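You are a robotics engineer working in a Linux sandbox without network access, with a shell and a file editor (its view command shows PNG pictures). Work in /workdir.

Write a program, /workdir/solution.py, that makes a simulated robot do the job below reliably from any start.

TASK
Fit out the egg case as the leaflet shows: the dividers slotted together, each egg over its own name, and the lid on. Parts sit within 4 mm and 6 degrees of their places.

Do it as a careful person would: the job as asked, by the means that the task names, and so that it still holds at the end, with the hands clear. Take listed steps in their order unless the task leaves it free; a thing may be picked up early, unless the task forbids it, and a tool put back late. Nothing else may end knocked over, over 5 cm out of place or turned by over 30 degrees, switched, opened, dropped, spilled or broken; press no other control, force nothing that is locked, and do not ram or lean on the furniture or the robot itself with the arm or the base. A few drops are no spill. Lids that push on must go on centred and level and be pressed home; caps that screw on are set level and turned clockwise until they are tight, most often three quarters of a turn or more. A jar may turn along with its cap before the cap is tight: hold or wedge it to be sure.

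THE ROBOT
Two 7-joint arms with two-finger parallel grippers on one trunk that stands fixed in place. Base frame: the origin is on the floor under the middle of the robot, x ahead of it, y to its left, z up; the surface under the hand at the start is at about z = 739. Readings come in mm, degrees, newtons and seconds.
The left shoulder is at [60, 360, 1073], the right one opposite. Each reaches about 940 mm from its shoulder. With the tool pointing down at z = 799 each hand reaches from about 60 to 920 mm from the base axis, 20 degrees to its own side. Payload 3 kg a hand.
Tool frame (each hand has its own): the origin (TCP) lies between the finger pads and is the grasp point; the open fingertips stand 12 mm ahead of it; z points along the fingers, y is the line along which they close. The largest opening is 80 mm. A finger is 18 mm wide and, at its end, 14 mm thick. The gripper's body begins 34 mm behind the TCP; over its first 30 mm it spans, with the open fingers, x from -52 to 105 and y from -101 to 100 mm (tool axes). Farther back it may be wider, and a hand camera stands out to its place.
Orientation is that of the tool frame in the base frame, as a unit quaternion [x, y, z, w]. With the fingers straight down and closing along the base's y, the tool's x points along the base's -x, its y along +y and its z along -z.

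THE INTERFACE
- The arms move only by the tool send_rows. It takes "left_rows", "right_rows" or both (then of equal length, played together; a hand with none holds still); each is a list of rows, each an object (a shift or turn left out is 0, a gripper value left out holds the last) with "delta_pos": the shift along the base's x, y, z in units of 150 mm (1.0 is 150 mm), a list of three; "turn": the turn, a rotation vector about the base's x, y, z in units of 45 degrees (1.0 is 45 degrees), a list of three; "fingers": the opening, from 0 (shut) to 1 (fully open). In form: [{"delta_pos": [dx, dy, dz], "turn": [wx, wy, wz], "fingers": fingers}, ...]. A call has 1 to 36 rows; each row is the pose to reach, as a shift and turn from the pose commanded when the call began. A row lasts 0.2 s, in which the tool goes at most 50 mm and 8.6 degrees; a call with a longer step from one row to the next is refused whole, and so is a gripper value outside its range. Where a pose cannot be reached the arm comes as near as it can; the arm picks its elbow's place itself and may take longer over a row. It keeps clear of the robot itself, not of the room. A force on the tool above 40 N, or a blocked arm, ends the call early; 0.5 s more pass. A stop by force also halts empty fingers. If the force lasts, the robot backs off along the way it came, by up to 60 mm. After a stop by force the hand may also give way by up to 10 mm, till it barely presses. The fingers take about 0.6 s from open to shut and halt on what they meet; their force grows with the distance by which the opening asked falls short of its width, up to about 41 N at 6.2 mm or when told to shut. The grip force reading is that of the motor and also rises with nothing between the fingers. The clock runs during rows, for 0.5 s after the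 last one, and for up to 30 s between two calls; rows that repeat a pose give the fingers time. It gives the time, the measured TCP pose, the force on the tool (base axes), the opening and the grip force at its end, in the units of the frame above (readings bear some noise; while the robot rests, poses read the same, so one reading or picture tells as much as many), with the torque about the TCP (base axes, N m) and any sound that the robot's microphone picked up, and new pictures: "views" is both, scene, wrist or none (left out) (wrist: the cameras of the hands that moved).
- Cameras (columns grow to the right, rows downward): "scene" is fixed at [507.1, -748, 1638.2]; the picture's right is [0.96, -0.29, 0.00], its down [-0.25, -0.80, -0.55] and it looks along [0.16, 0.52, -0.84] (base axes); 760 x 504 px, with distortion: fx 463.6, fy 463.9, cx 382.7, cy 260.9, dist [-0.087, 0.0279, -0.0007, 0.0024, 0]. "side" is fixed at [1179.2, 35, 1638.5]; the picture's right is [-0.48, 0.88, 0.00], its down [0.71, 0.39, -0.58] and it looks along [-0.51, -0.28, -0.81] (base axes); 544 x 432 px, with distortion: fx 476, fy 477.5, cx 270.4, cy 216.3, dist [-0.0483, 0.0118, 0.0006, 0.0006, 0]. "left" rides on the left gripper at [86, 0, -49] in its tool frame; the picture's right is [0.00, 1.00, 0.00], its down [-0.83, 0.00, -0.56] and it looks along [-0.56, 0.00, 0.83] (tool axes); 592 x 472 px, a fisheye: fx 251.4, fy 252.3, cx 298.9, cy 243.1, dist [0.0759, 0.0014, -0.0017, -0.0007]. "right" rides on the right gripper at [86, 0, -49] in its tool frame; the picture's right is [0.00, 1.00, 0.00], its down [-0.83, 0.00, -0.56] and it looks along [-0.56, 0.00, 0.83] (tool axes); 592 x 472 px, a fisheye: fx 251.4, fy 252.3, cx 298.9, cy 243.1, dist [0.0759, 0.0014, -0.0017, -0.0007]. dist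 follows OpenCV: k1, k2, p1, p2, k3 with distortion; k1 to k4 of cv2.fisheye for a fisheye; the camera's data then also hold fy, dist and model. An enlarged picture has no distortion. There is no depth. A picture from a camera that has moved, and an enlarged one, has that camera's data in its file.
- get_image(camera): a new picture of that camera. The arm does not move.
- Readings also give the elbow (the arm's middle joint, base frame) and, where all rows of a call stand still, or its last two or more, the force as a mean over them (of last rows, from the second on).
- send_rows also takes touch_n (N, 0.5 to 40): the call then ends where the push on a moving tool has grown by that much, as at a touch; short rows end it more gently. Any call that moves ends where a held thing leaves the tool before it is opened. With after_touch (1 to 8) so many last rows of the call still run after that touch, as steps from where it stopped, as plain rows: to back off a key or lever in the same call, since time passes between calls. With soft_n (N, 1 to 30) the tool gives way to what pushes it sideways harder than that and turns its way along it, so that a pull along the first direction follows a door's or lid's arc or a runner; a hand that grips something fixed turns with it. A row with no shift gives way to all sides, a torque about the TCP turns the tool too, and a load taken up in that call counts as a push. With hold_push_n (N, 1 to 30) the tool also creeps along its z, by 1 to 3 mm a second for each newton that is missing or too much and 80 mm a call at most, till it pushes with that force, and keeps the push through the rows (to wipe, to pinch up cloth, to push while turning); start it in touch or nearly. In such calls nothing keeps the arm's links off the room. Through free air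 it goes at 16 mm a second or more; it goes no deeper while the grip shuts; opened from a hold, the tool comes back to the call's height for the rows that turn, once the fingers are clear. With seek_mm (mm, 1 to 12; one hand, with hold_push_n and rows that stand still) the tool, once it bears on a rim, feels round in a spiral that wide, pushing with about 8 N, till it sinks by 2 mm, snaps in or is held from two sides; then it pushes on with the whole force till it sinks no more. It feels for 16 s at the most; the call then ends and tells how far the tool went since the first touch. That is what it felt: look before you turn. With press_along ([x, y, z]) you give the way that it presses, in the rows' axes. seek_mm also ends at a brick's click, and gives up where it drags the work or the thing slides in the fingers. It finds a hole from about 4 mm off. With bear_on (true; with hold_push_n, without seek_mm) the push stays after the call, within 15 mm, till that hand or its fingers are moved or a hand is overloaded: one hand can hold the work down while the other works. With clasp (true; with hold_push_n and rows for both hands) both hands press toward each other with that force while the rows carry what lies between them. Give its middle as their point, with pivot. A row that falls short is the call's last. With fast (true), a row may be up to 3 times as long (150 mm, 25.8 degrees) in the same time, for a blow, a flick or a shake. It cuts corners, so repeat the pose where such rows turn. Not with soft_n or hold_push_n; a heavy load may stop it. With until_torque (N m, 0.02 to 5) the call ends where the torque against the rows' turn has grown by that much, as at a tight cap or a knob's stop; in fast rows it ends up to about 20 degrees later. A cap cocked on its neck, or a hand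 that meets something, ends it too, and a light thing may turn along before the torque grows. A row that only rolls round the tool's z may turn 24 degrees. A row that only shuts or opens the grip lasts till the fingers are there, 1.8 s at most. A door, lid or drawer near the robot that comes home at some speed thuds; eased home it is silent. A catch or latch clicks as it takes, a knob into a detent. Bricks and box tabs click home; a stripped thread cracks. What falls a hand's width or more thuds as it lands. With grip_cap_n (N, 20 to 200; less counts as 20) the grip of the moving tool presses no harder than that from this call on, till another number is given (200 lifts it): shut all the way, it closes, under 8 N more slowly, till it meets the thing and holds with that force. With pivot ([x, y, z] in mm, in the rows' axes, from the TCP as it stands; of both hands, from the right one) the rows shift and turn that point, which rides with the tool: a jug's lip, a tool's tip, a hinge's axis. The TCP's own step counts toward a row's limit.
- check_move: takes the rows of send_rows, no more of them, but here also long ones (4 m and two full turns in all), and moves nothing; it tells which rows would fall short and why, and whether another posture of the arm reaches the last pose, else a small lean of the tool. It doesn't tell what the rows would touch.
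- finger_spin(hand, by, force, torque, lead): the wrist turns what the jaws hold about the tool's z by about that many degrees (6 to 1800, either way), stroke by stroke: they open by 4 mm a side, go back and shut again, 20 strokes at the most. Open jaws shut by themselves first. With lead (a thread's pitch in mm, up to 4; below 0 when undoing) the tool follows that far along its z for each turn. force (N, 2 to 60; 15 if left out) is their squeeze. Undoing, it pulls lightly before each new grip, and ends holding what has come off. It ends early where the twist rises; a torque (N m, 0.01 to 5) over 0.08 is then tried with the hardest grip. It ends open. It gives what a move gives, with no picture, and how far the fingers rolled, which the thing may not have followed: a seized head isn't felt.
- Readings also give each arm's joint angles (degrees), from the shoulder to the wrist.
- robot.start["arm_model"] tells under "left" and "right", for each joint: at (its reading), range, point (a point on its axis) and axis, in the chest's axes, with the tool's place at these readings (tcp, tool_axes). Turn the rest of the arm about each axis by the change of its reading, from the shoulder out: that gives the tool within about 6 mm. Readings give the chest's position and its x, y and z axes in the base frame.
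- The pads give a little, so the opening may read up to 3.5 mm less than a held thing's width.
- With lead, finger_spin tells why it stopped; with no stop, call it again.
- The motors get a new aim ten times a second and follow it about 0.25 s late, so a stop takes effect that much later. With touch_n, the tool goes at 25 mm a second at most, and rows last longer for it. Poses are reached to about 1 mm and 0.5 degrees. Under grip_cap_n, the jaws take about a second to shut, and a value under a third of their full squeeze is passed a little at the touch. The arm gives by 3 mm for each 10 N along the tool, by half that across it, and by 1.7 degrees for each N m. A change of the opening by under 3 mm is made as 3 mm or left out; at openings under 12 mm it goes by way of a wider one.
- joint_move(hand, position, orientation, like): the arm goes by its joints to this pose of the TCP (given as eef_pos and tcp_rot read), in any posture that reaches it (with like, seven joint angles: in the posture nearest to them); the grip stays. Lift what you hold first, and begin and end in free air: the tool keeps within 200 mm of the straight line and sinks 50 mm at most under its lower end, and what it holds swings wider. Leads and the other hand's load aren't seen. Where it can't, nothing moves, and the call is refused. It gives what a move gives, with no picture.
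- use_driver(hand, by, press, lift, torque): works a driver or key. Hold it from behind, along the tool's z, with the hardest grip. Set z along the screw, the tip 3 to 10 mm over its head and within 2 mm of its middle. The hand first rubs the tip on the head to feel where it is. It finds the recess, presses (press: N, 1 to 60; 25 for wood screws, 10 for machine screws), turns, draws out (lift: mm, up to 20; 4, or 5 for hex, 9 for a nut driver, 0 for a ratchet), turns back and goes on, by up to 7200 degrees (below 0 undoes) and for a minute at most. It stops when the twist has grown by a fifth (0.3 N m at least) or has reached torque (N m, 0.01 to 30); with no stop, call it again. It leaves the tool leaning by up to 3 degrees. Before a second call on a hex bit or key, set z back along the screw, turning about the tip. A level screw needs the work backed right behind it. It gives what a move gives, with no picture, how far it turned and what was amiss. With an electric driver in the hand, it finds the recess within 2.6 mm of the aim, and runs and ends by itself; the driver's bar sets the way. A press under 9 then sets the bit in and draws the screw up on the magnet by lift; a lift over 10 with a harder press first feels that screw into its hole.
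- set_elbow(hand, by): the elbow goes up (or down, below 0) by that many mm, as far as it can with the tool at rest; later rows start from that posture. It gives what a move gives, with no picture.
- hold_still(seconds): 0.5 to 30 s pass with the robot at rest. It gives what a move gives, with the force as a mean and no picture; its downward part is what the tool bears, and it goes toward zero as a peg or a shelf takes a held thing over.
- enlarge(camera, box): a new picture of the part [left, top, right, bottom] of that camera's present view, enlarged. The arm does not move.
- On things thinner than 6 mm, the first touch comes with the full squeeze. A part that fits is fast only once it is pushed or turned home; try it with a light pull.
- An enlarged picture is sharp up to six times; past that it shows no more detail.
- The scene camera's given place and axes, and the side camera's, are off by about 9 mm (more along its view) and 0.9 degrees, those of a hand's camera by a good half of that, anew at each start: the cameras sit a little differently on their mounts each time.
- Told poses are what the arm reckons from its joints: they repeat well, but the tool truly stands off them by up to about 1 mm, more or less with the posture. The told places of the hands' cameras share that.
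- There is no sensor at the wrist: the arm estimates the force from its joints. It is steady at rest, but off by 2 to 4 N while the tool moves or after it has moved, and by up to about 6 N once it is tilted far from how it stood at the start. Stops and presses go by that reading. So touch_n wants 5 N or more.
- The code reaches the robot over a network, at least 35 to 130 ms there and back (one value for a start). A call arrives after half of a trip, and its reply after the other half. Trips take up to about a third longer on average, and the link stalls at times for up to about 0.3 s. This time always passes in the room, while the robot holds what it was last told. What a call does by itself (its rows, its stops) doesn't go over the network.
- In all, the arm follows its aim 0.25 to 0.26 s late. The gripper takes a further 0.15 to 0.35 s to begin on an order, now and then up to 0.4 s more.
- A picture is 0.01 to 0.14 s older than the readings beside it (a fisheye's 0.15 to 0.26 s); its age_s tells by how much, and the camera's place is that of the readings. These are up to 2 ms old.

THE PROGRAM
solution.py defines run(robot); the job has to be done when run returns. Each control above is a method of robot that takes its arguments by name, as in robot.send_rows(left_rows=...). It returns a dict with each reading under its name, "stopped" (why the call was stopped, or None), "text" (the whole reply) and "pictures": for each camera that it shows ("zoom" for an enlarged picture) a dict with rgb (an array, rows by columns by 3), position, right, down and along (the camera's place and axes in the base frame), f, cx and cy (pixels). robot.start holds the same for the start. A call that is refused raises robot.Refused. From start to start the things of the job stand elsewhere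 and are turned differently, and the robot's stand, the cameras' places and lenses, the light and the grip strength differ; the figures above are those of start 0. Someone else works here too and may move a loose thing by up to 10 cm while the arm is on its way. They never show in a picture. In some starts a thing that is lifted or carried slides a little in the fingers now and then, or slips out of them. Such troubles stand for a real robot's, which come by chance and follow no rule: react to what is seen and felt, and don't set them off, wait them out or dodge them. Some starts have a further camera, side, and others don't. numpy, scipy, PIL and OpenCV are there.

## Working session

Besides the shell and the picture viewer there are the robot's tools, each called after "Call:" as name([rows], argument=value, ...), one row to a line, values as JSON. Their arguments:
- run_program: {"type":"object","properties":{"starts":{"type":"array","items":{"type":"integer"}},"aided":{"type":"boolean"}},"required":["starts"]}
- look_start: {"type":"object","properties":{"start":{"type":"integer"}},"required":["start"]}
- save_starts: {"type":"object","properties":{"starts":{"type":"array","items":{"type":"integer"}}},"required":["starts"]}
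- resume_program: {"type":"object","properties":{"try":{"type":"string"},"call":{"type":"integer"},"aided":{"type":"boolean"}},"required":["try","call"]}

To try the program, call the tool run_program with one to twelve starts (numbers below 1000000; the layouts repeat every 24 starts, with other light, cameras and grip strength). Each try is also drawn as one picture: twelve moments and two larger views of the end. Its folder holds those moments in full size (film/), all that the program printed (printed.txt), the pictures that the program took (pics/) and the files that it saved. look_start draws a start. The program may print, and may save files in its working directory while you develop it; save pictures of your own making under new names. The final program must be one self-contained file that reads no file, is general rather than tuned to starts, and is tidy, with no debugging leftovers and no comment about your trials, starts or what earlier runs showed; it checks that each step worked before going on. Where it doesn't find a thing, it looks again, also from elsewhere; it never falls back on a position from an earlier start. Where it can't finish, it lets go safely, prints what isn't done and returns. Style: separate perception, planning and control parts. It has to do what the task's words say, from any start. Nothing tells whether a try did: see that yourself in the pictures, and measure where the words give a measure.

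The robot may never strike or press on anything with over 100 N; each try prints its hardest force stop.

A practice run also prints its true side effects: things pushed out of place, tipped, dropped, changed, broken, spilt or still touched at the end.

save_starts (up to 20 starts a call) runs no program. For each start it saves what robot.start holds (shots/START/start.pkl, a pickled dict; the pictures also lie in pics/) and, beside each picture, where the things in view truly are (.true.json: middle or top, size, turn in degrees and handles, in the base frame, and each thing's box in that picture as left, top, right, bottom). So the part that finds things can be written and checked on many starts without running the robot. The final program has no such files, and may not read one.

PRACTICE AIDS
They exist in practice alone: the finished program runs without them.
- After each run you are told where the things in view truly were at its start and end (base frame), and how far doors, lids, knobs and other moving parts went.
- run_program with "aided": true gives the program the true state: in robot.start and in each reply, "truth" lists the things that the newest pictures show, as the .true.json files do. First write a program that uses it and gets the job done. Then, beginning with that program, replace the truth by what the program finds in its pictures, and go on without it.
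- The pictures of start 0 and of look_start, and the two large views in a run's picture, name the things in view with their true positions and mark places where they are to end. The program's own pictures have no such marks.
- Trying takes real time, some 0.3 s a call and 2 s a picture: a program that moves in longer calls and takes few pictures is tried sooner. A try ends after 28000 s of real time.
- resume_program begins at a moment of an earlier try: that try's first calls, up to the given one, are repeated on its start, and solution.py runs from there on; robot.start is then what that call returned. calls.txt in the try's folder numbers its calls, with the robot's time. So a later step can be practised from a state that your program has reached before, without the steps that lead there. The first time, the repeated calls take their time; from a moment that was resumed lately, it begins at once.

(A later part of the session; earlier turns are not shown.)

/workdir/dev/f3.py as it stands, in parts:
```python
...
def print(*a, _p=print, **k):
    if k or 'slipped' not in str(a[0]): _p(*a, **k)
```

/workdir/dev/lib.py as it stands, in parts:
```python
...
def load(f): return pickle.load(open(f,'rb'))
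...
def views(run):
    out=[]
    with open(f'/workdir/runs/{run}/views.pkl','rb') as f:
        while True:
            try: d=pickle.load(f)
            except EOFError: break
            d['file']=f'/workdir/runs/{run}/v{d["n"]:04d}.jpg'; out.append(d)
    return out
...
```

```bash
cd /workdir && cat src/70_scout.py
```

```text
# =============================================================================
# Control: taking the cameras to where they see, and keeping the bench up to date
# =============================================================================

LOOKOUTS = ((600, -110, 0), (540, 40, -20), (620, -190, 25))  # from the left shoulder: x, y, yaw
GOOD_FIT, SURE_FIT = 0.5, 0.6  # shares of a thing's edges that must be found


class Scout:
    def __init__(self, pilot, bench):
        self.pilot, self.arms, self.bench = pilot, list(pilot.arms.values()), bench
        self.dots = None

    def nearest_arm(self, pose):
        return min(self.arms, key=lambda arm: length(arm.pose[:2, 3] - pose[:2, 3]))

    def overviews(self):
        """Pairs of views from above, each pair from another place."""
        for x, y, yaw in LOOKOUTS:
            for arm in sorted(self.arms, key=lambda arm: SIDES[arm.side] * arm.pose[1, 3]):
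                sign = SIDES[arm.side]
                lookout = tool_pose(arm.reach.shoulder + (x, sign * y, -60), sign * yaw)
                self.pilot.travel(arm, lookout, None if arm.load else FULL_OPENING)
            yield [arm.look() for arm in self.arms]

    def look_round(self, arm, points, height=165):
        """Three close views of some points, from different sides."""
        foot, views = np.r_[points[:, :2].mean(axis=0), points[:, 2].min()], []
        for turn, standoff in ((75, 100), (15, -30), (-45, 100)):
            lookout = self.pilot.above(arm, foot, height, -SIDES[arm.side] * turn, standoff)
            self.pilot.travel(arm, lookout, FULL_OPENING)
            views.append(arm.look(points))
        return views

    def survey(self):
        """Find the table's height, how the cameras sit and where everything stands."""
        bench = self.bench
        for views in self.overviews():
            fits = [fit_pose(CASE, pose, [view], (9, 9, 8, 0, 0, 2)) for view in views
                    for pose in likely_poses(CASE, [PlanView([view], bench.table)], 2)]
            case, quality = max(fits, key=lambda fit: fit[1])
            if quality > GOOD_FIT and self.calibrate(case):
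                break
        else:
            raise Setback("the case was not found")
        for views in self.overviews():
            plans = [PlanView([view], bench.table) for view in views]
            for thing in (bench.case, bench.lid):
                self.search(thing, plans)
            if bench.rack.pose is None:
                self.search_rack(bench.dividers, plans)
            self.search_eggs(plans)
            self.search_leaflet(views)
            if all(thing.pose is not None for thing in bench.things):
                break
        if missing := [part.name for part in bench.parts if part.pose is None]:
            raise Setback(f"not found: {', '.join(missing)}")
        bench.outline = np.vstack([apply(pose, shape.corners) for shape, pose in bench.others()])

    def calibrate(self, case):
        tables, all_views = [], []
        for side in SIDES:
            arm = self.pilot.use(side)
            views = self.look_round(arm, apply(case, 1.1 * CASE.corners))
            self.pilot.park(arm)
            arm.set_fingers(64.0)
            pads = arm.look(apply(arm.pose, block((-14, 14), (-54, 54), (-14, 20))))
            mount, case, quality = fit_mount(arm.mount, pads, arm.opening, views[::-1], case)
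            dbg('mount', side, p6(mount @ inverse(arm.mount)), p6(case), quality)
            if quality < 0.65:
                return False
            arm.mount = mount
            all_views += views
            tables.append(case[2, 3])
        self.bench.table, self.bench.case.pose = np.mean(tables), case
        self.dots = dot_tints(all_views, case)
        return True

    def inspect(self, thing, guess, arm=None, doubt=4.0):
        """Look closely for an upright thing near a guess; note its pose if it is there."""
        shape, others = thing.shape, self.bench.others(thing)
        view = (arm or self.nearest_arm(guess)).look(apply(guess, shape.corners))
        turn = np.degrees(doubt / shape.radius)
        pose, quality = fit_pose(shape, guess, [view], (doubt, doubt, 1.2, 0, 0, turn), others,
                                 axes=frame(guess[:3, 3]))
        if thing.is_egg and quality < 0.8:
            turned = fit_egg(shape, pose, view, others)
            if turned[1] > quality + 0.05:
                pose, quality = turned
        dbg('inspect', thing.name, p6(inverse(guess) @ pose), round(quality, 2))
        if quality > GOOD_FIT:
            self.bench.update(thing, pose)
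        return quality > GOOD_FIT

    def measure(self, arm, thing):
        """Whether a thing still stands where it did; if so, note exactly where."""
        foot = self.bench.table + (RACK_TOP if thing.home is self.bench.rack else 0)
        guess = thing.pose if thing.askew else levelled(thing.pose, foot)
        return self.inspect(thing, guess, arm, doubt=2.5)

    def search(self, thing, plans, arm=None):
        """Find a thing, at its last place or elsewhere in the plans."""
        if thing.pose is not None and self.measure(arm, thing):
            return True
        if thing.is_egg:
            return self.search_egg(thing, plans, arm)
        if self.bench.rack in (thing, thing.home):
            return self.search_rack(self.bench.contents(self.bench.rack), plans, arm)
        return any(self.inspect(thing, pose, arm) for pose in likely_poses(thing.shape, plans, 3))

    def search_rack(self, dividers, plans, arm=None):
        """Find the rack with these dividers in it; the first of them tells its way round."""
        rack = self.bench.rack
        slots = [(0, RACK_SLOTS[self.bench.dividers.index(each)], RACK_TOP) for each in dividers]
        contents = [(divider.shape, slot) for divider, slot in zip(dividers, slots)]
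        witness, offset = (dividers[0], frame(slots[0])) if dividers else (rack, np.eye(4))
        for pose, yaw in itertools.product(likely_poses(RACK, plans, 3, contents), (0, 180)):
            if self.inspect(witness, pose @ frame(turn=yaw * Z) @ offset, arm):
                rack.pose = witness.pose @ inverse(offset)
                for divider, slot in zip(dividers, slots):
                    divider.pose, divider.home = rack.pose @ frame(slot), rack
                return True
        return False

    def egg_sightings(self, plans, count, known, arm=None):
        """Close views of what look like eggs, away from the known things: (view, pose, tint)."""
        shape = EGGS["nightjar"]  # of middling size
        for place in likely_poses(shape, plans, count):
            if overlap(place[None, :3, 3], known, 5.0) < 0:
                view = (arm or self.nearest_arm(place)).look(apply(place, 1.3 * shape.corners))
                pose, quality = fit_egg(shape, place, view, known)
                dbg('   egg?', p6(pose), round(quality, 2), egg_tint(view, pose))
                if quality > 0.35:
                    yield Sighting(view, pose, egg_tint(view, pose))

    def search_eggs(self, plans):
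        """Find the eggs and tell which is which by the coloured dots at the names."""
        eggs = self.bench.eggs
        if all(egg.pose is not None for egg in eggs):
            return
        known = self.bench.others(*eggs)
        seen = list(itertools.islice(self.egg_sightings(plans, 16, known), len(eggs)))
        named = name_eggs([egg.shape for egg in eggs], self.dots, seen, known) if seen else ()
        for index, pose, quality, colour in named:
            dbg('egg', eggs[index].name, p6(pose), round(quality, 2), colour - self.dots[index])
            eggs[index].pose, eggs[index].tint = pose if quality > 0.6 else None, colour

    def search_egg(self, egg, plans, arm):
        known = self.bench.others(egg)
        for view, place, colour in self.egg_sightings(plans, 12, known, arm):
            if min(self.bench.eggs, key=lambda each: length(each.tint - colour)) is egg:
                pose, quality = fit_egg(egg.shape, place, view, known)
                if quality > GOOD_FIT:
                    egg.pose = pose
                    return True
        return False

    def search_leaflet(self, views):
        bench = self.bench
        known = bench.others(bench.leaflet)
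        fits = [fit_pose(LEAFLET, pose, views, (10, 6, 0, 0, 0, 2), known)
                for pose in likely_poses(LEAFLET, [PlanView(views, bench.table)], 20)
                if pose[0, 3] > bench.case.pose[0, 3]
                and overlap(apply(pose, LEAFLET.wireframe), known, 0.0) < 0]
        pose, quality = max(fits, key=lambda fit: fit[1], default=(None, 0))
        dbg('leaflet', pose is not None and p6(pose), round(quality, 2))
        if quality > GOOD_FIT:
            bench.leaflet.pose = pose

    def find_again(self, arm, thing):
        """Look for a thing from above its last place, then from further off."""
        self.pilot.travel(arm, self.pilot.above(arm, thing.pose[:3, 3], 190),
                          None if arm.load else FULL_OPENING)
        if self.search(thing, [PlanView([arm.look()], self.bench.table)], arm):
            return
        for views in self.overviews():
            if self.search(thing, [PlanView([view], self.bench.table) for view in views]):
                return
        raise Setback(f"the {thing.name} was not found again")

    def hunt(self, thing):
        """Find a thing that has fallen: where it was last, else wherever a wide view suggests."""
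        bench, shape = self.bench, thing.shape
        last, known = levelled(thing.pose, bench.table), bench.others(thing)
        hints = (pose for views in self.overviews()
                 for pose in FallSite(shape, last, views, known).guesses(90)[:2])
        for pose in itertools.chain([last], hints):
            arm = self.pilot.use(side_of(pose))
            for doubt in (35, 6):
                place = shifted(last, (apply(pose, shape.middle) - last[:3, 3]) * (1, 1, 0))
                region = apply(place, drum(shape.radius + 2.5 * doubt, 0, 40))
                if doubt < 10:
                    region = apply(pose, shape.middle + 1.3 * (shape.corners - shape.middle))
                views = self.look_round(arm, region, 150 + 2 * doubt)
                pose, quality = FallSite(shape, place, views, known).best_fit(doubt)
                dbg('hunt', thing.name, p6(pose), apply(pose, shape.middle), round(quality, 2), true_of(thing, pose))
            if quality > GOOD_FIT:
                bench.note_found(thing, pose)
                return
        raise Setback(f"the {thing.name} was not found after its fall")

    def review(self):
        """Make sure of everything that is not in the case yet."""
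        bench = self.bench
        loose = [bench.case, *(part for part in bench.parts if part.home is not bench.case)]
        next(self.overviews())
        unsure = [thing for thing in loose
                  if thing.lost or not (thing.askew or self.measure(None, thing))]
        for thing in sorted(unsure, key=lambda thing: thing is not bench.lid):  # it hides others
            if thing.lost:
                self.hunt(thing)
            else:
                self.find_again(self.pilot.use(side_of(thing.pose)), thing)

    def watch_load(self, arm):
        """Whether the load is seen in the fingers; if so, note how it lies there."""
        load = arm.load
        view = arm.look(apply(arm.pose @ arm.hold, load.shape.corners))
        firm = np.array((0.5, 0.3, 0.5, 0, 0.5, 0.8) if load.is_divider else (1, 0.6, 1, 1, 1, 0.6))

        def fit(slide, doubt):
            return fit_pose(load.shape, view.tool @ slide @ arm.hold, [view], firm + doubt,
                            self.bench.others(load), axes=view.tool)

        pose, quality = fit(np.eye(4), 0)
        slides = [frame(way * Z, turn * Y) for way in (0, 5) for turn in (0, -10, 10)]
        doubt = (3, 0, 3, 0, 5, 0 if load.is_divider else 3)
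        if load.is_divider and load.askew:  # it may have rolled as the fingers shut
            middle = arm.hold @ frame(load.shape.middle)
            slides = [middle @ frame(turn=roll * X) @ inverse(middle)
                      for roll in rolls_to_fill(arm.hold, arm.opening + PAD_GIVE)]
            doubt = (1.5, 0.5, 3, 6, 3, 1)
        slid = max((fit(slide, doubt) for slide in slides), key=lambda each: each[1])
        dbg('hold', load.name, *(f'{p6(inverse(view.tool) @ p @ inverse(arm.hold))} {q:.2f}' for p, q in ((pose, quality), slid)))
        if slid[1] > quality + 0.05:
            pose, quality = slid
        if quality > GOOD_FIT:
            arm.hold = inverse(view.tool) @ pose
        load.pose = arm.pose @ arm.hold
        return quality > GOOD_FIT

    def refit(self, arm, thing, doubt, screens=()):
        """Whether a thing is seen about where it is thought to be; note its exact pose."""
        view = arm.look(apply(thing.pose, thing.shape.corners))
        pose, quality = fit_pose(thing.shape, thing.pose, [view], doubt,
                                 [*self.bench.others(thing), *screens])
        dbg('refit', thing.name, p6(inverse(thing.pose) @ pose), round(quality, 2))
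        thing.pose = pose
        return quality > SURE_FIT

    def check(self, arm, part):
        """Whether a part that was let go in the case sits at its place."""
        bench = self.bench
        if part is not bench.lid and not self.measure(arm, bench.case):
            self.find_again(arm, bench.case)
        turn = np.degrees(2 / part.shape.radius)
        doubt = (3, 3, 4, 3, 2, 2) if part is bench.lid else (2, 2, 1.5, turn / 2, turn / 2, turn)
        return self.refit(arm, part, doubt) and bench.is_seated(part)
```

```bash
cd /workdir && cat src/75_handling.py src/90_job.py src/30_bench.py
```

```text
# =============================================================================
# Control: taking, carrying and fitting things
# =============================================================================

OVER_RIM = 60.0  # how far above its seat a part is lined up


class Handler:
    def __init__(self, pilot, scout, bench):
        self.pilot, self.scout, self.bench = pilot, scout, bench

    def take(self, move):
        """Grip a thing, after a last look at it from just above."""
        arm, thing, grasp = self.pilot.use(move.side), move.thing, move.grasp
        planned = thing.pose @ grasp.tool
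        self.pilot.travel(arm, shifted(planned, 40 * way_in(planned)), grasp.width + APPROACH_GAP)
        seen, tool = self.scout.measure(arm, thing), thing.pose @ grasp.tool
        if not seen or length(step_between(planned, tool)[1]) > 15:
            raise Setback(f"the {thing.name} was not as it had been")
        arm.move(shifted(tool, 26 * way_in(tool)))
        if arm.creep(tool) > 2.5:
            raise Setback(f"the hand met something on its way to the {thing.name}")
        if thing.is_divider and grasp.width > DIVIDER_THICKNESS:
            arm.creep(shifted(tool, -3.5 * Z))  # down to what it lies on, for its edges are thin
            arm.move(shifted(arm.aim, 0.5 * Z))
        dbg('grasp err', *step_between(tool, arm.pose))
        self.grip(arm, thing, grasp)
        return arm

    def grip(self, arm, thing, grasp):
        arm.set_fingers(0.0)
        as_planned = -4 < arm.opening - grasp.width < 2 or thing.is_divider and thing.askew
        if arm.opening < EMPTY_OPENING or not as_planned:
            thing.lost = thing.askew
            raise Setback(f"the fingers did not get hold of the {thing.name}")
        arm.load, arm.load_width, arm.hold = thing, arm.opening, inverse(arm.pose) @ thing.pose
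        arm.hold[1, 3] -= (arm.hold @ grasp.tool)[1, 3]  # the pads centre it

    def pick_up(self, move):
        arm = self.take(move)
        move.thing.home = None
        arm.move(shifted(arm.aim, 15 * Z), row_shift=12)
        return arm

    def let_go(self, arm, gap=APPROACH_GAP - 2):
        """Open the fingers a little and draw them off upward."""
        if arm.load:
            self.bench.update(arm.load, arm.pose @ arm.hold)
        arm.load = None
        arm.set_fingers(arm.opening + PAD_GIVE + gap)
        arm.move(shifted(arm.aim, 45 * way_in(arm.pose)), row_shift=12)

    def hand_over(self, giver, move):
        """Hold the load out to the other hand, which takes it."""
        thing, grasp, taker = move.thing, move.grasp, self.pilot.arms[move.side]
        self.pilot.travel(giver, move.goal @ inverse(giver.hold))
        thing.pose = giver.pose @ giver.hold
        screens = [(hand_shape(round(giver.opening)), giver.pose)]

        def short_of_grasp(way):
            return thing.pose @ grasp.tool @ frame(-way * Z)

        taker.move(short_of_grasp(130), opening=grasp.width + HANDOVER_GAP)
        try:
            taker.move(short_of_grasp(35), row_shift=20)
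            if not self.scout.refit(taker, thing, (3, 3, 3, 5, 2, 2), screens):
                raise Setback(f"the {thing.name} was not seen in the other hand")
            taker.move(short_of_grasp(24))
            if taker.creep(short_of_grasp(0)) > 2.5:
                raise Setback(f"the hand met something on its way to the {thing.name}")
            self.grip(taker, thing, grasp)
            giver.load = None
            giver.set_fingers(giver.opening + HANDOVER_GAP)
        finally:
            empty = giver if taker.load else taker
            empty.move(empty.aim @ frame(-110 * Z), row_shift=20)
        thing.askew = False
        self.pilot.park(giver)
        self.scout.watch_load(taker)

    def slide_case(self, move):
        arm = self.take(move)
        arm.move(levelled(move.goal, self.bench.case.pose[2, 3]) @ inverse(arm.hold), row_shift=8)
        self.let_go(arm)
        if not self.scout.measure(arm, self.bench.case):
            raise Setback("the case is not where it was let go")

    def set_down(self, arm, spot):
        """Stand the load on the table, feeling for it in case the load has slid."""
        thing, tool = arm.load, spot @ inverse(arm.hold)
        self.pilot.travel(arm, shifted(tool, 20 * Z))
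        arm.creep(shifted(tool, -2 * Z))
        self.let_go(arm)
        thing.askew = False
        if tilt_of(spot) > 15 or not self.scout.measure(arm, thing):
            thing.lost = True
            raise Setback(f"the {thing.name} does not stand where it was set down")

    def aim(self, arm, seat, height):
        return shifted(self.bench.case.pose @ seat @ inverse(arm.hold), height * Z)

    def height(self, arm, seat):
        return arm.pose[2, 3] - self.aim(arm, seat, 0)[2, 3]

    def line_up(self, arm, seat, height):
        """Bring the load straight over its seat, by eye."""
        load, case = arm.load, self.bench.case
        for _ in range(4):
            target = self.aim(arm, seat, height)
            if arm.is_at(target, 25.0):
                arm.move(target)
            else:
                self.pilot.travel(arm, target)
            if not self.scout.watch_load(arm) or arm.opening < arm.load_width - 0.8:
                raise Setback(f"the {load.name} has shifted in the fingers")
            if load is not self.bench.lid and not self.scout.measure(arm, case):
                self.scout.find_again(arm, case)
            elif arm.is_at(self.aim(arm, seat, height), 4.0):
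                dbg('miss', *step_between(self.aim(arm, seat, height), arm.pose))
                return
        raise Setback(f"the {load.name} could not be lined up")

    def fit(self, move):
        part, case = move.thing, self.bench.case
        seat = levelled(move.goal, part.seats[0][2, 3])
        if part.is_egg:
            arm = self.lay_egg(move, seat)
        elif part.is_divider:
            arm = self.slot_in(move, seat)
        else:
            arm = self.put_lid_on(move, seat)
        part.pose, part.home = case.pose @ seat, case
        if not self.scout.check(arm, part):
            part.home, part.lost = None, True
            raise Setback(f"the {part.name} does not sit at its place")

    def lay_egg(self, move, seat):
        """Take an egg as far down into its cell as the fingers can go, and let it go there."""
        arm = self.pick_up(move)
        for _ in range(2):
            self.line_up(arm, seat, OVER_RIM)
            fall = 1.2 + hand_overlap(self.aim(arm, seat, 0), arm.opening + PAD_GIVE + RELEASE_GAP,
                                      self.bench.others(*self.bench.eggs), 0.8)
            dbg('fall', fall)
            if fall > move.goal[2, 3] - seat[2, 3] + 8:
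                break
            arm.move(self.aim(arm, seat, OVER_RIM - 3))
            if arm.creep(self.aim(arm, seat, max(fall, 0))) < 2.5:
                dbg('release err', *step_between(self.aim(arm, seat, fall), arm.pose))
                if arm.stopped:  # fingers that bear on a divider would drag it as they open
                    arm.move(shifted(arm.aim, 1.5 * Z))
                if arm.opening < arm.load_width - 0.8:
                    break
                self.let_go(arm, RELEASE_GAP)
                return arm
        raise Setback(f"the {move.thing.name} would not go in as it is held")

    def slot_in(self, move, seat):
        arm = self.pick_up(move)
        for _ in range(3):
            self.line_up(arm, seat, OVER_RIM)
            if move.thing.shape is LONG_DIVIDER:
                self.dip_in(arm, seat)
            else:
                arm.move(self.aim(arm, seat, OVER_RIM - 5))
            if self.sink(arm, seat, 4.5):
                arm.press(12)
                self.let_go(arm)
                return arm
            arm.move(self.aim(arm, seat, OVER_RIM), row_shift=8)
        raise Setback(f"the {move.thing.name} would not go in")

    def dip_in(self, arm, seat):
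        """Get the long divider past the rim, where it fits too closely to go straight in.

        One end dips in first and keeps to its wall, nudging the case along, while
        the other end comes down.
        """
        case, edge = self.bench.case, frame((-CASE_IN[0], 0, CASE_RIM))

        def station(push, depth, tilt):
            level = shifted(seat, (CASE_RIM - CASE_FLOOR - depth) * Z)
            return case.pose @ edge @ frame(-push * X, -tilt * Y) @ inverse(edge) @ level

        way = ((-3, -6, 5), (-3, 7, 5), (1.5, 7, 5), (3.5, 7, 0), (2.7, 7, 0))
        arm.move(*(station(*each) @ inverse(arm.hold) for each in way), row_shift=3, row_turn=1)
        self.bench.update(case, case.pose @ frame(-2.7 * X))

    def put_lid_on(self, move, seat):
        """The lid hides the case from the hand that holds it, so that hand looks first."""
        arm, case = self.pilot.use(move.side), self.bench.case
        self.pilot.travel(arm, shifted(case.pose @ seat @ move.grasp.tool, 50 * Z), FULL_OPENING)
        if not self.scout.measure(arm, case):
            raise Setback("the case was not as it had been")
        self.pick_up(move)
        for _ in range(2):
            self.line_up(arm, seat, 24)
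            arm.move(self.aim(arm, seat, 20))
            if self.sink(arm, seat, 2.2):
                arm.press(26)
                dbg('pressed', self.height(arm, seat), SPY.last['stopped'])
                self.let_go(arm)
                return arm
            arm.move(self.aim(arm, seat, 24), row_shift=8)
        raise Setback("the lid would not go on")

    def sink(self, arm, seat, tolerance):
        """Lower the load onto its seat, wiggling it wherever it catches."""
        caught_at, reach = np.inf, 0.0
        # The long divider binds between the walls like a drawer unless it is kept swaying.
        manner = (10, 4, 1.0) if arm.load.shape is LONG_DIVIDER else (6, 12, 0.0)
        while reach < 2.5:
            touched = arm.feel(self.aim(arm, seat, -8), *manner)
            height = self.height(arm, seat)
            dbg('sunk', touched, round(height, 2), *step_between(self.aim(arm, seat, height), arm.pose))
            if height < tolerance:
                return touched
            caught_at, reach = height, 1.3 if height < caught_at - 4 else reach + 0.7
            if reach < 2.5:
                dbg('WIGGLE')
                arm.wiggle(reach, np.degrees(0.6 * reach / arm.load.shape.radius))
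        return False

# =============================================================================
# The job
# =============================================================================

STEPS_PER_PART = 16


def attempt(step, tries=1):
    """Whether a step came off, at one of so many tries."""
    for _ in range(tries):
        try:
            step()
            return True
        except Setback as setback:
            print(f"Setback: {setback}.")
            dbg('SETBACK', setback, abort(setback))
    return False


class Job:
    def __init__(self, robot):
        self.bench = Bench()
        self.arms = {side: Arm(robot, side) for side in SIDES}
        self.planner = Planner(self.bench, {side: arm.reach for side, arm in self.arms.items()})
        self.pilot = Pilot(self.arms, self.bench)
        self.scout = Scout(self.pilot, self.bench)
        self.handler = Handler(self.pilot, self.scout, self.bench)

    def waiting(self):
        return [part for part in self.bench.parts if part.home is not self.bench.case]

    def advance(self):
        """Do the next thing that brings the first waiting part nearer to its place."""
        parts = self.waiting()
        move = self.planner.next_move(parts)
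        if not move:
            raise Setback(f"no hand can bring the {parts[0].name} to its place")
        dbg('== move', move.thing.name, move.side, move.fits, p6(move.grasp.tool @ DOWN), p6(move.goal), move.grasp.width, move.grasp.cost)
        try:
            if move.fits:
                self.handler.fit(move)
            elif move.thing is self.bench.case:
                self.handler.slide_case(move)
            elif move.thing.askew:
                self.stand_up(move)
            else:
                self.handler.set_down(self.handler.pick_up(move), move.goal)
        except Setback:
            self.planner.failed.append(move)
            raise

    def stand_up(self, move):
        """Stand a fallen part on the table, by way of the other hand if it is held sideways."""
        part, arm = move.thing, self.handler.pick_up(move)
        if self.scout.watch_load(arm) and tilt_of(attitude(part.shape, arm.grasp)) > 15:
            handover = self.planner.handover(part, arm.side, arm.grasp)
            dbg('== handover', handover and (p6(handover.grasp.tool @ DOWN), p6(handover.goal)))
            if handover:
                self.handler.hand_over(arm, handover)
        self.clear_hands()

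    def clear_hands(self):
        """Set down what is held and take both hands aside."""
        for arm in sorted(self.arms.values(), key=lambda arm: bool(arm.load)):
            if arm.load and arm.load is not self.bench.case:
                arm.load.pose = arm.pose @ arm.hold
                spot = self.planner.resting_place(arm.load, arm.side, arm.grasp)
                if spot is None:
                    raise Setback(f"there is no room to set the {arm.load.name} down")
                self.handler.set_down(arm, spot)
            elif arm.pose[2, 3] < self.bench.table + 100:
                self.handler.let_go(arm)
            self.pilot.park(arm)

    def take_stock(self):
        self.clear_hands()
        self.scout.review()

    def complete(self, part):
        """Get a part to its place, taking stock again after each setback."""
        in_order = True
        for _ in range(STEPS_PER_PART):
            in_order = attempt(self.advance if in_order else self.take_stock)
            if in_order and part.home is self.bench.case:
                return True
        if part.lost or not self.bench.is_seated(part, leeway=2.0):
            return False
        part.home = self.bench.case  # it can't be put right, but is in nothing's way
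        return attempt(self.take_stock)

    def run(self):
        if attempt(self.scout.survey, tries=3):
            all(map(self.complete, self.bench.parts))
        attempt(self.clear_hands, tries=3)
        undone = ", ".join(part.name for part in self.bench.parts
                           if part in self.waiting() or not self.bench.is_seated(part))
        print(f"Not at their places: {undone}." if undone else "The egg case is fitted out.")


def run(robot):
    Job(robot).run()

# =============================================================================
# Perception: what is known to stand where
# =============================================================================

class Thing:
    def __init__(self, name, shape, seats=()):
        self.name, self.shape = name, shape
        self.seats = list(seats)  # its possible places, in the frame of the case
        self.pose = None          # unknown until it has been seen
        self.home = None          # the rack or the case, while it stands in one
        self.lost = False         # it has fallen and has not been seen since
        self.askew = False        # it lies otherwise than upright on the table
        self.tint = None          # an egg's colour

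    @property
    def is_egg(self):
        return isinstance(self.shape, EggShape)

    @property
    def is_divider(self):
        return isinstance(self.shape, DividerShape)


class Bench:
    """The things of the job. `parts` lists those to be fitted, in the order of work."""

    def __init__(self):
        self.table = 739.0   # its height: the told one, until it has been measured
        self.outline = None  # round the part of the table that is known to bear things
        self.case, self.rack = Thing("case", CASE), Thing("rack", RACK)
        self.leaflet = Thing("leaflet", LEAFLET)
        self.dividers = [Thing("long divider", LONG_DIVIDER, [frame(CASE_FLOOR * Z)])]
        for name, x in (("middle", 0), ("left", -CELL_PITCH), ("right", CELL_PITCH)):
            seats = [frame((x, 0, CASE_FLOOR), yaw * Z) for yaw in (90, -90)]
            self.dividers.append(Thing(name + " short divider", SHORT_DIVIDER, seats))
        self.eggs = [Thing(name + " egg", shape, [frame(cell)])
                     for (name, shape), cell in zip(EGGS.items(), CELLS)]
        self.lid = Thing("lid", LID, [frame((CASE_RIM - LID_LIP) * Z)])
        # Within a row the middle eggs go first, the smaller one ahead: that leaves
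        # the fingers most room.
        eggs = sorted(self.eggs, key=lambda egg: (
            -egg.seats[0][1, 3], abs(egg.seats[0][0, 3]), egg.shape.half_length))
        self.parts = [*self.dividers, *eggs, self.lid]
        self.things = [self.case, self.rack, self.leaflet, *self.parts]

    def others(self, *left_out):
        """The (shape, pose) pairs of everything that has been seen, but for these."""
        return [(thing.shape, thing.pose) for thing in self.things
                if thing.pose is not None and thing not in left_out]

    def contents(self, holder):
        return [part for part in self.parts if part.home is holder]

    def update(self, thing, pose):
        """Note a thing's new pose; what stands in it goes along."""
        for part in self.contents(thing):
            part.pose = pose @ inverse(thing.pose) @ part.pose
        thing.pose = pose

    def note_found(self, thing, pose):
        """Note how a thing lies after a fall. It may have come to rest at its very place."""
        self.update(thing, pose)
        thing.lost = False
        thing.home = self.case if thing.seats and self.is_seated(thing) else None
        corners = thing.shape.corners
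        off_level = length(apply(pose, corners) - apply(levelled(pose, self.table), corners))
        thing.askew = not thing.home and off_level.max() > 3.0

    @contextlib.contextmanager
    def supposing(self, thing, pose):
        """Have a thing stand elsewhere for a while, to plan with."""
        true_pose = thing.pose
        self.update(thing, pose)
        yield
        self.update(thing, true_pose)

    def is_seated(self, part, leeway=1.0):
        """Whether a part's pose is near enough to its place in the case."""
        if part is self.lid:  # it hides the case, but lies this low only with its lip inside
            corners = apply(part.pose, block(*((-half, half) for half in CASE_OUT), (LID_LIP,)))
            return abs(corners[:, 2] - self.case.pose[2, 3] - CASE_RIM).max() < 3.5
        steps = [step_between(self.case.pose @ seat @ frame(part.shape.middle),
                              part.pose @ frame(part.shape.middle)) for seat in part.seats]
        shift, turn = min(steps, key=lambda step: length(step[1]))
        if part.shape is LONG_DIVIDER and length(shift[:2]) + abs(turn[2]) > 3.0:
            return False  # an end stands beside its groove
        return length(shift) < 3.8 * leeway and length(turn) < 5.5 * leeway
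```

```bash
cd /workdir && cat dev/ev.sh; cat dev/debug.py | head -120; grep -n -i "egg" runs/024_start120/log.txt | cut -c1-170 | head -70
```

```text
#!/bin/bash
# ev.sh run... : the events of a run
for r in "$@"; do r=$(basename $r); echo "--- $r"; grep -E "^(INJECT|hunt|SETBACK|== (move|handover)|WIGGLE${X})" /workdir/runs/$r/log.txt | sed -E 's/([0-9]\.[0-9][0-9])[0-9]+/\1/g; s/ +/ /g; s/array//g' | uniq -c | cut -c5-${W:-190}; done

# ---- development wrapper (never part of the final file) ----
import pickle as _pk, time as _time
np.set_printoptions(precision=2, suppress=True, linewidth=200)
_N0 = 0; _LOG = open('log.txt', 'w'); _T0 = _time.time()
def dbg(*a): print(*a, file=_LOG, flush=True)
def p6(T): return np.r_[T[:3, 3], turn_of(T)]
class _Spy:
    def __init__(s, robot):
        s.r = robot; s.start = robot.start; s.Refused = robot.Refused; s.n = _N0; s.last = robot.start; s.truth = robot.start.get('truth')
        global SPY; SPY = s
    def __getattr__(s, name):
        f = getattr(s.r, name)
        def call(**kw):
            r = f(**kw); s.n += 1
            if r.get('truth'): s.truth = r['truth']
            if name in ('get_image', 'enlarge'):
                p = dict(list(r['pictures'].values())[0]); rgb = p.pop('rgb')
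                cv2.imwrite(f'v{s.n:04d}.jpg', rgb[..., ::-1], [cv2.IMWRITE_JPEG_QUALITY, 97, cv2.IMWRITE_JPEG_SAMPLING_FACTOR, cv2.IMWRITE_JPEG_SAMPLING_FACTOR_444])
                with open('views.pkl', 'ab') as o:
                    _pk.dump(dict(n=s.n, pic=p, cam=kw['camera'], box=kw.get('box'), truth=r.get('truth'), state=_state(), last={k: v for k, v in s.last.items() if k not in ('pictures', 'truth', 'text', 'arm_model')}), o)
                dbg(f'#{s.n}', name, kw)
            elif 'clock' in r:
                s.last = r
                for h in ('left', 'right'):
                    if h + '_rows' in kw or kw.get('hand') == h:
                        extra = [l for l in r['text'].split('\n') if 'sound' in l or 'heard' in l or 'short' in l]
                        dbg(f'#{s.n}', r['clock'], h[0], len(kw.get(h + '_rows', ())), {k: v for k, v in kw.items() if 'rows' not in k} or '', r[h + '_eef_pos'], 'F', r[h + '_ft_force'], 'w', r[h + '_width'], 'q', [int(v) for v in r[h + '_joint angles']], (r['stopped'] or '')[:130], *extra)
            return r
        return call
def _state():
    j = JOB
    return dict(mount={h: a.mount for h, a in j.arms.items()}, hold={h: (a.load.name, a.hold) for h, a in j.arms.items() if a.load}, table=j.bench.table, outline=j.bench.outline, dots=j.scout.dots,
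                things={t.name: (t.pose, t.home and t.home.name, t.tint) for t in j.bench.things}, flags={t.name: (t.lost, t.askew) for t in j.bench.things})
_init = Job.__init__
def _spy_init(self, robot):
    global JOB; JOB = self
    _init(self, robot)
Job.__init__ = _spy_init
_advance = Job.advance
def _spy_advance(self, *a):
    with open('steps.pkl', 'ab') as o: _pk.dump((SPY.n, _state()), o)
    dbg('== step at call', SPY.n)
    return _advance(self, *a)
Job.advance = _spy_advance
def _restore(j, st):
    b = j.bench; b.table, b.outline, j.scout.dots = st['table'], st['outline'], st['dots']
    by = {t.name: t for t in b.things}
    for n, (pose, home, tint) in st['things'].items(): by[n].pose, by[n].home, by[n].tint = pose, by.get(home), tint
    for n, f in st.get('flags', {}).items(): by[n].lost, by[n].askew = f
    for h, a in j.arms.items():
        a.mount = st['mount'][h]
        if h in st['hold']: a.load, a.hold = by[st['hold'][h][0]], st['hold'][h][1]
        a.look()
_run = run
def run(robot):
    try: _run(_Spy(robot))
    except _Abort: print('aborted')
class _Abort(Exception): pass
_SETBACKS = []
def abort(setback):
    _SETBACKS.append(str(setback))
    if len(_SETBACKS) >= 6 and not any('slipped' in s for s in _SETBACKS[-6:]): raise _Abort
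    return ''
def true_of(thing, pose):
    key = 'short divider' if 'short' in thing.name else 'boxed ' + thing.name if thing.is_egg else thing.name
    c = apply(pose, thing.shape.middle)
    ts = [t for t in SPY.truth or () if key in t['name']]
    if not ts: return ''
    t = min(ts, key=lambda t: length(c - t['centre']))
    return 'TRUE', t['centre'], t['yaw'], t['tilt']
50:   egg? [ 692.75  152.43  745.36   -0.     -0.   -116.21] 0.63 [-0.31  0.12  0.17]
52:   egg? [809.56 131.44 745.36   0.     0.   -83.57] 0.8 [-0.06 -0.06 -0.01]
54:   egg? [759.28 -30.83 745.36   0.     0.   -73.91] 0.49 [-0.32  0.01  0.24]
56:   egg? [690.7   59.05 745.36   0.     0.   -74.13] 0.48 [ 0.25  0.15 -0.07]
58:   egg? [668.2  -49.4  745.36  -0.    -0.   -94.22] 0.49 [0.17 0.15 0.02]
60:   egg? [793.79  44.58 745.36   0.     0.   -72.85] 0.49 [-0.16  0.04 -0.09]
62:   egg? [ 872.46   52.19  745.36   -0.     -0.   -108.77] 0.63 [ 0.2  -0.23 -0.49]
64:   egg? [ 860.88  -43.24  745.36   -0.     -0.   -112.96] 0.63 [0.12 0.12 0.14]
65:egg thrush egg [759.24 -30.79 745.36  -0.    -0.   -99.42] 0.85 [0.18 0.12 0.04]
66:egg dove egg [ 860.93  -43.14  745.36   -0.     -0.   -112.72] 0.77 [0.11 0.11 0.06]
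67:egg plover egg [ 872.55   52.13  745.36   -0.     -0.   -108.74] 0.56 [0.31 0.03 0.13]
68:egg rook egg [793.86  44.57 745.36  -0.    -0.   -96.84] 0.79 [0.19 0.13 0.13]
69:egg kestrel egg [690.27  59.69 745.36  -0.    -0.   -90.09] 0.58 [ 0.2   0.17 -0.03]
70:egg grebe egg [ 668.21  -49.29  745.36   -0.     -0.   -110.7 ] 0.78 [0.14 0.14 0.14]
71:egg nightjar egg [809.56 131.44 745.36   0.     0.   -83.57] 0.8 [0.05 0.07 0.05]
72:egg starling egg [ 692.72  152.5   745.36   -0.     -0.   -116.06] 0.88 [-0.1   0.11  0.11]
85:   egg? [692.39 153.27 745.36  -0.    -0.   -96.5 ] 0.64 [-0.35  0.1   0.14]
87:   egg? [759.1  -30.63 745.36  -0.    -0.   -99.65] 0.54 [-0.33 -0.01  0.21]
89:   egg? [809.15 132.52 745.36   0.     0.   -83.41] 0.79 [-0.08 -0.07 -0.03]
91:   egg? [793.27  45.64 745.36  -0.    -0.   -97.  ] 0.55 [-0.18  0.02 -0.13]
93:   egg? [ 667.89  -49.45  745.36   -0.     -0.   -110.93] 0.54 [ 0.15  0.12 -0.01]
95:   egg? [690.32  59.92 745.36   0.     0.   -89.84] 0.53 [ 0.2   0.09 -0.14]
97:   egg? [871.69  53.5  745.36  -0.    -0.   -93.57] 0.62 [ 0.18 -0.26 -0.54]
99:   egg? [418.96 309.91 745.36   0.     0.   179.69] 0.12 [-0.05 -0.07 -0.08]
101:   egg? [1057.9  -127.02  745.36    0.      0.    -75.56] 0.25 [0.06 0.2  0.14]
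103:   egg? [1048.   -544.    745.36    0.      0.      0.  ] 0.0 [-0.2  -0.24 -0.28]
105:   egg? [1026.84 -183.26  745.36   -0.     -0.   -110.88] 0.26 [-0.06  0.17  0.13]
107:   egg? [ 405.31 -331.82  745.36    0.      0.    -37.47] 0.09 [-0.31 -0.33 -0.37]
109:   egg? [ 765.17 -474.87  745.36    0.      0.    -59.94] 0.15 [-0.12 -0.14  0.13]
111:   egg? [1056.4  -289.9   745.36    0.      0.      5.17] 0.22 [-0.06 -0.23 -0.27]
113:   egg? [647.4  432.89 745.36  -0.    -0.   -92.64] 0.15 [-0.02 -0.01 -0.01]
114:egg thrush egg [759.08 -30.6  745.36  -0.    -0.   -99.54] 0.81 [0.17 0.09 0.01]
115:egg plover egg [871.7   53.55 745.36   0.     0.   -86.16] 0.7 [ 0.3  -0.    0.08]
116:egg rook egg [793.37  45.63 745.36  -0.    -0.   -96.79] 0.8 [0.17 0.11 0.09]
117:egg kestrel egg [690.29  59.93 745.36   0.     0.   -89.9 ] 0.58 [ 0.16  0.11 -0.11]
118:egg grebe egg [ 667.95  -49.23  745.36   -0.     -0.   -110.8 ] 0.75 [0.12 0.12 0.11]
119:egg nightjar egg [809.15 132.52 745.36   0.     0.   -83.41] 0.79 [0.03 0.06 0.03]
120:egg starling egg [ 692.3   153.51  745.36   -0.     -0.   -115.84] 0.84 [-0.13  0.09  0.08]
133:   egg? [ 692.71  152.08  745.36   -0.     -0.   -132.06] 0.68 [-0.3   0.12  0.17]
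135:   egg? [690.73  58.94 745.36  -0.    -0.   -90.06] 0.51 [ 0.09 -0.01 -0.24]
137:   egg? [809.46 130.95 745.36   0.     0.   -83.82] 0.83 [-0.06 -0.05  0.  ]
139:   egg? [759.62 -30.86 745.36  -0.    -0.   -99.46] 0.59 [-0.33  0.01  0.24]
141:   egg? [793.14  44.58 745.36   0.     0.   -73.06] 0.52 [-0.15  0.06 -0.09]
143:   egg? [668.35 -49.63 745.36   0.     0.   -79.5 ] 0.47 [0.18 0.17 0.04]
145:   egg? [ 872.43   51.9   745.36   -0.     -0.   -108.86] 0.6 [ 0.21 -0.22 -0.46]
147:   egg? [ 861.16  -43.45  745.36   -0.     -0.   -112.71] 0.65 [0.12 0.12 0.14]
148:egg thrush egg [759.51 -30.88 745.36  -0.    -0.   -99.37] 0.86 [0.17 0.12 0.04]
149:egg dove egg [ 861.15  -43.4   745.36   -0.     -0.   -112.59] 0.77 [0.12 0.11 0.06]
150:egg plover egg [ 872.4    51.91  745.36   -0.     -0.   -108.83] 0.55 [0.33 0.05 0.16]
151:egg rook egg [793.71  44.34 745.36  -0.    -0.   -97.03] 0.78 [0.2  0.15 0.13]
152:egg kestrel egg [690.61  59.03 745.36  -0.    -0.   -90.07] 0.57 [ 0.05  0.01 -0.21]
153:egg grebe egg [ 668.34  -49.56  745.36   -0.     -0.   -110.72] 0.79 [0.15 0.16 0.16]
154:egg nightjar egg [809.46 130.95 745.36   0.     0.   -83.82] 0.83 [0.05 0.08 0.06]
155:egg starling egg [ 692.71  152.09  745.36   -0.     -0.   -116.43] 0.88 [-0.09  0.1   0.11]
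157:SETBACK not found: plover egg, kestrel egg 
205:   egg? [ 692.83  152.35  745.37   -0.     -0.   -116.18] 0.62 [-0.3   0.11  0.17]
207:   egg? [809.66 131.48 745.37   0.     0.   -83.52] 0.8 [-0.07 -0.06 -0.  ]
209:   egg? [690.77  59.08 745.37   0.     0.   -74.16] 0.47 [ 0.26  0.13 -0.09]
211:   egg? [759.93 -31.21 745.37  -0.    -0.   -99.76] 0.56 [-0.33  0.01  0.23]
213:   egg? [ 668.55  -49.89  745.37   -0.     -0.   -127.89] 0.51 [0.17 0.15 0.01]
215:   egg? [ 876.09   48.32  745.37   -0.     -0.   -114.65] 0.33 [ 0.36  0.07 -0.15]
217:   egg? [793.93  44.64 745.37   0.     0.   -72.71] 0.49 [-0.17  0.04 -0.09]
219:   egg? [ 861.43  -43.93  745.37   -0.     -0.   -113.1 ] 0.63 [0.11 0.11 0.13]
220:egg thrush egg [759.81 -31.22 745.37  -0.    -0.   -99.53] 0.84 [0.16 0.11 0.06]
221:egg dove egg [ 861.46  -43.83  745.37   -0.     -0.   -112.82] 0.77 [0.11 0.11 0.05]
222:egg plover egg [690.88  58.97 745.37   0.     0.   -89.75] 0.79 [0.37 0.39 0.52]
223:egg rook egg [793.97  44.67 745.37  -0.    -0.   -96.75] 0.79 [0.16 0.13 0.13]
224:egg grebe egg [ 668.64  -49.69  745.37   -0.     -0.   -110.76] 0.79 [0.15 0.14 0.13]
225:egg nightjar egg [809.67 131.47 745.37   0.     0.   -83.52] 0.8 [0.04 0.07 0.05]
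226:egg starling egg [ 692.8   152.42  745.37   -0.     -0.   -116.05] 0.88 [-0.07  0.1   0.12]
```

```bash
cd /workdir && cat src/25_search.py | sed -n 175,275p; cd dev; python3 - <<'E'
import pickle
f=open('../runs/024_start120/views.pkl','rb')
V=[]
while True:
    try: V.append(pickle.load(f))
    except EOFError: break
seen={}
for v in V:
    for t in v['truth'] or ():
        seen[t['name']]=t
for n,t in seen.items(): print(n,t['centre'],t.get('size'),t.get('yaw'))
print(V[-1]['state']['dots'])
print(V[30]['state']['dots'])
E
```

```text
        if apply(pose, self.shape.corners)[:, 2].min() < self.place[2, 3] - 3:
            return pose, 0.0, 0.0  # nothing lies in the table
        return pose, quality, self.scores(pose @ middle, None, 0.7)

    def best_fit(self, doubt):
        """The thing's likeliest pose, and a quality that discounts the edges of known things."""
        def best_of(guesses):
            return max(map(self.fit, guesses), key=lambda fit: fit[1] + 2 * fit[2])

        pose, *_ = best_of(self.guesses(doubt)[:8])
        pose, quality, stray = best_of(pose @ change for change in lookalikes(self.shape))
        if pose[:3, 0] @ self.place[:3, 0] < 0 and not isinstance(self.shape, EggShape):
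            pose = pose @ frame(turn=180 * Z)  # the same, but the way round that it was
        return pose, min(quality, 0.38 + stray)


def lookalikes(shape):
    """Changes of a shape's pose that leave most of its edges where they were."""
    shifts = (0, -CELL_PITCH, CELL_PITCH) if shape is LONG_DIVIDER else (0,)
    yaws = range(0, 360, 20) if isinstance(shape, EggShape) else (0,)
    for shift, yaw, flip in itertools.product(shifts, yaws, (0, 180)):
        yield frame(shape.middle + shift * X, flip * X) @ frame(-shape.middle, yaw * Z)


def rolls_to_fill(hold, opening):
    """The turns about its length after which a held divider is about as wide as the opening."""
    rolls = np.arange(-100, 101, 10)
    across = (hold @ frames(0 * Z, rolls[:, None] * X))[:, 1, 1:3]
    misses = abs(abs(across) @ (DIVIDER_THICKNESS, DIVIDER_HEIGHT) - opening)
    return rolls[misses < misses.min() + 2.5]


def colour_at(view, points):
    return np.median(view.sample(view.project(points)), axis=0)


def tint(view, points, whites):
    """A colour, judged against white nearby and counting hue more than brightness."""
    ratio = np.log((colour_at(view, points) + 4) / (colour_at(view, whites) + 4))
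    return ratio - 0.6 * ratio.mean()


def egg_tint(view, pose):
    eye = apply(inverse(pose), view.pose[:3, 3])
    near_side = circle(48)[circle(48) @ unit(eye * (1, 1, 0)) > 0.35]
    crown = 25 * Z + np.vstack([circle(12) * radius for radius in (2, 4, 6)])
    return tint(view, apply(pose, crown), apply(pose, BOX_HEIGHT * Z + 17 * near_side))


def dot_tints(views, case):
    """The tint of each dot in the empty case, from the views that show it best."""
    tints = []
    for dot in DOTS:
        spot, paper = apply(case, dot + 2 * circle(8)), apply(case, dot + 8 * circle(16))
        shown = np.array([view.sees(paper, [(CASE, case)]).mean() for view in views])
        tints.append(np.median([tint(view, spot, paper) for view in
                                itertools.compress(views, shown == shown.max())], axis=0))
    return np.array(tints)


def label_agreement(view, pose, screens):
    """How far what shows of the box's side is light and dark as this pose would have it."""
    around = circle(48)
    wall = apply(pose, BOX_RADIUS * around[:, None] + np.arange(4, 18)[:, None] * Z)
    slant = np.sum(unit(view.pose[:3, 3] - wall[:, 4]) * (around @ pose[:3, :3].T), axis=1)
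    shown = (slant > 0.12) & view.sees(wall[:, 4], screens)
    if not shown.any():
        return 0.0
    cotton = colour_at(view, apply(pose, BOX_HEIGHT * Z + 17 * around[shown])).mean()
    light = view.sample(view.project(wall[shown])).mean(axis=2)
    black, label = np.median(light.min(axis=1)), np.percentile(light[:, :8], 70, axis=1)
    agrees = (label > black + 0.3 * (cotton - black)) == (around[shown, 1] < -0.64)
    return np.sum(2 * agrees - 1) / len(around)


def fit_egg(shape, place, view, screens):
    """The pose and fit quality of an egg that stands about there, turned any way."""
    guesses = [place @ frame(turn=yaw * Z) for yaw in range(0, 360, 40)]
    agreement = np.array([label_agreement(view, guess, screens) for guess in guesses])
    fits = [fit_pose(shape, guess, [view], (3, 3, 0, 0, 0, 15), screens)
            for guess in itertools.compress(guesses, agreement > agreement.max() - 0.25)]
    return max(fits, key=lambda fit: fit[1] + 0.6 * label_agreement(view, fit[0], screens))


Sighting = collections.namedtuple("Sighting", "view place tint")  # of an egg not yet named


def name_eggs(shapes, dots, sightings, screens):
    """Match sightings to eggs by colour and size: (index of the egg, pose, quality, tint)."""
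    tints = np.array([sighting.tint for sighting in sightings])
    costs = length(dots[:, None] - dots.mean(axis=0) - tints + tints.mean(axis=0))
    likely = costs < 0.15 + np.maximum(costs.min(axis=0), costs.min(axis=1)[:, None])

    @functools.lru_cache(maxsize=None)
    def fit(egg, seen):
        return fit_egg(shapes[egg], sightings[seen].place, sightings[seen].view, screens)

    for egg, seen in np.argwhere(likely):
        costs[egg, seen] -= 2 * (fit(egg, seen)[1] - 0.5)
    return [(egg, *fit(egg, seen), tints[seen])
            for egg, seen in zip(*linear_sum_assignment(costs))]
egg case [763.0, -199.0, 773.0] [222.0, 118.0, 56.0] -118.0
long divider [626.0, -509.0, 765.0] [203.0, 4.0, 24.0] -108.0
short divider [588.0, -497.0, 765.0] [98.0, 4.0, 24.0] -108.0
boxed thrush egg [758.0, -33.0, 761.0] [42.0, 42.0, 31.0] -99.0
boxed dove egg [859.0, -46.0, 762.0] [42.0, 42.0, 34.0] -113.0
boxed plover egg [692.0, 60.0, 766.0] [42.0, 42.0, 41.0] -90.0
boxed rook egg [795.0, 46.0, 765.0] [42.0, 42.0, 39.0] -97.0
boxed kestrel egg [874.0, 53.0, 765.0] [42.0, 42.0, 38.0] -109.0
boxed grebe egg [667.0, -51.0, 764.0] [42.0, 42.0, 38.0] -110.0
boxed nightjar egg [811.0, 132.0, 763.0] [42.0, 42.0, 35.0] -84.0
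boxed starling egg [694.0, 153.0, 762.0] [42.0, 42.0, 33.0] -116.0
glazed lid [748.0, -464.0, 762.0] [222.0, 118.0, 34.0] -101.0
divider rack [569.0, -491.0, 754.0] [190.0, 150.0, 17.0] -108.0
egg case leaflet [1036.0, -341.0, 878.0] [420.0, 193.0, 265.0] -92.0
[[-0.43559852 -0.09530015  0.17961614]
 [ 0.00081256  0.01143591  0.08095813]
 [-0.1130396  -0.25786924 -0.59662735]
 [-0.31453943 -0.07558177 -0.20370261]
 [ 0.04421244 -0.02549808 -0.03131134]
 [ 0.02669392  0.01003307 -0.11433908]
 [-0.10842364 -0.13851309 -0.05747701]
 [-0.22340773  0.02093419  0.08027072]]
[[-0.50018495 -0.10245372  0.1966662 ]
 [ 0.00217876  0.01191241  0.08127639]
 [-0.11753464 -0.26326564 -0.6210124 ]
 [-0.34788537 -0.09050813 -0.22116919]
 [ 0.04294828 -0.02323803 -0.03644747]
 [ 0.0299003   0.00806053 -0.11888067]
 [-0.10735972 -0.13256548 -0.05602171]
 [-0.21548042  0.01159085  0.06373407]]
```

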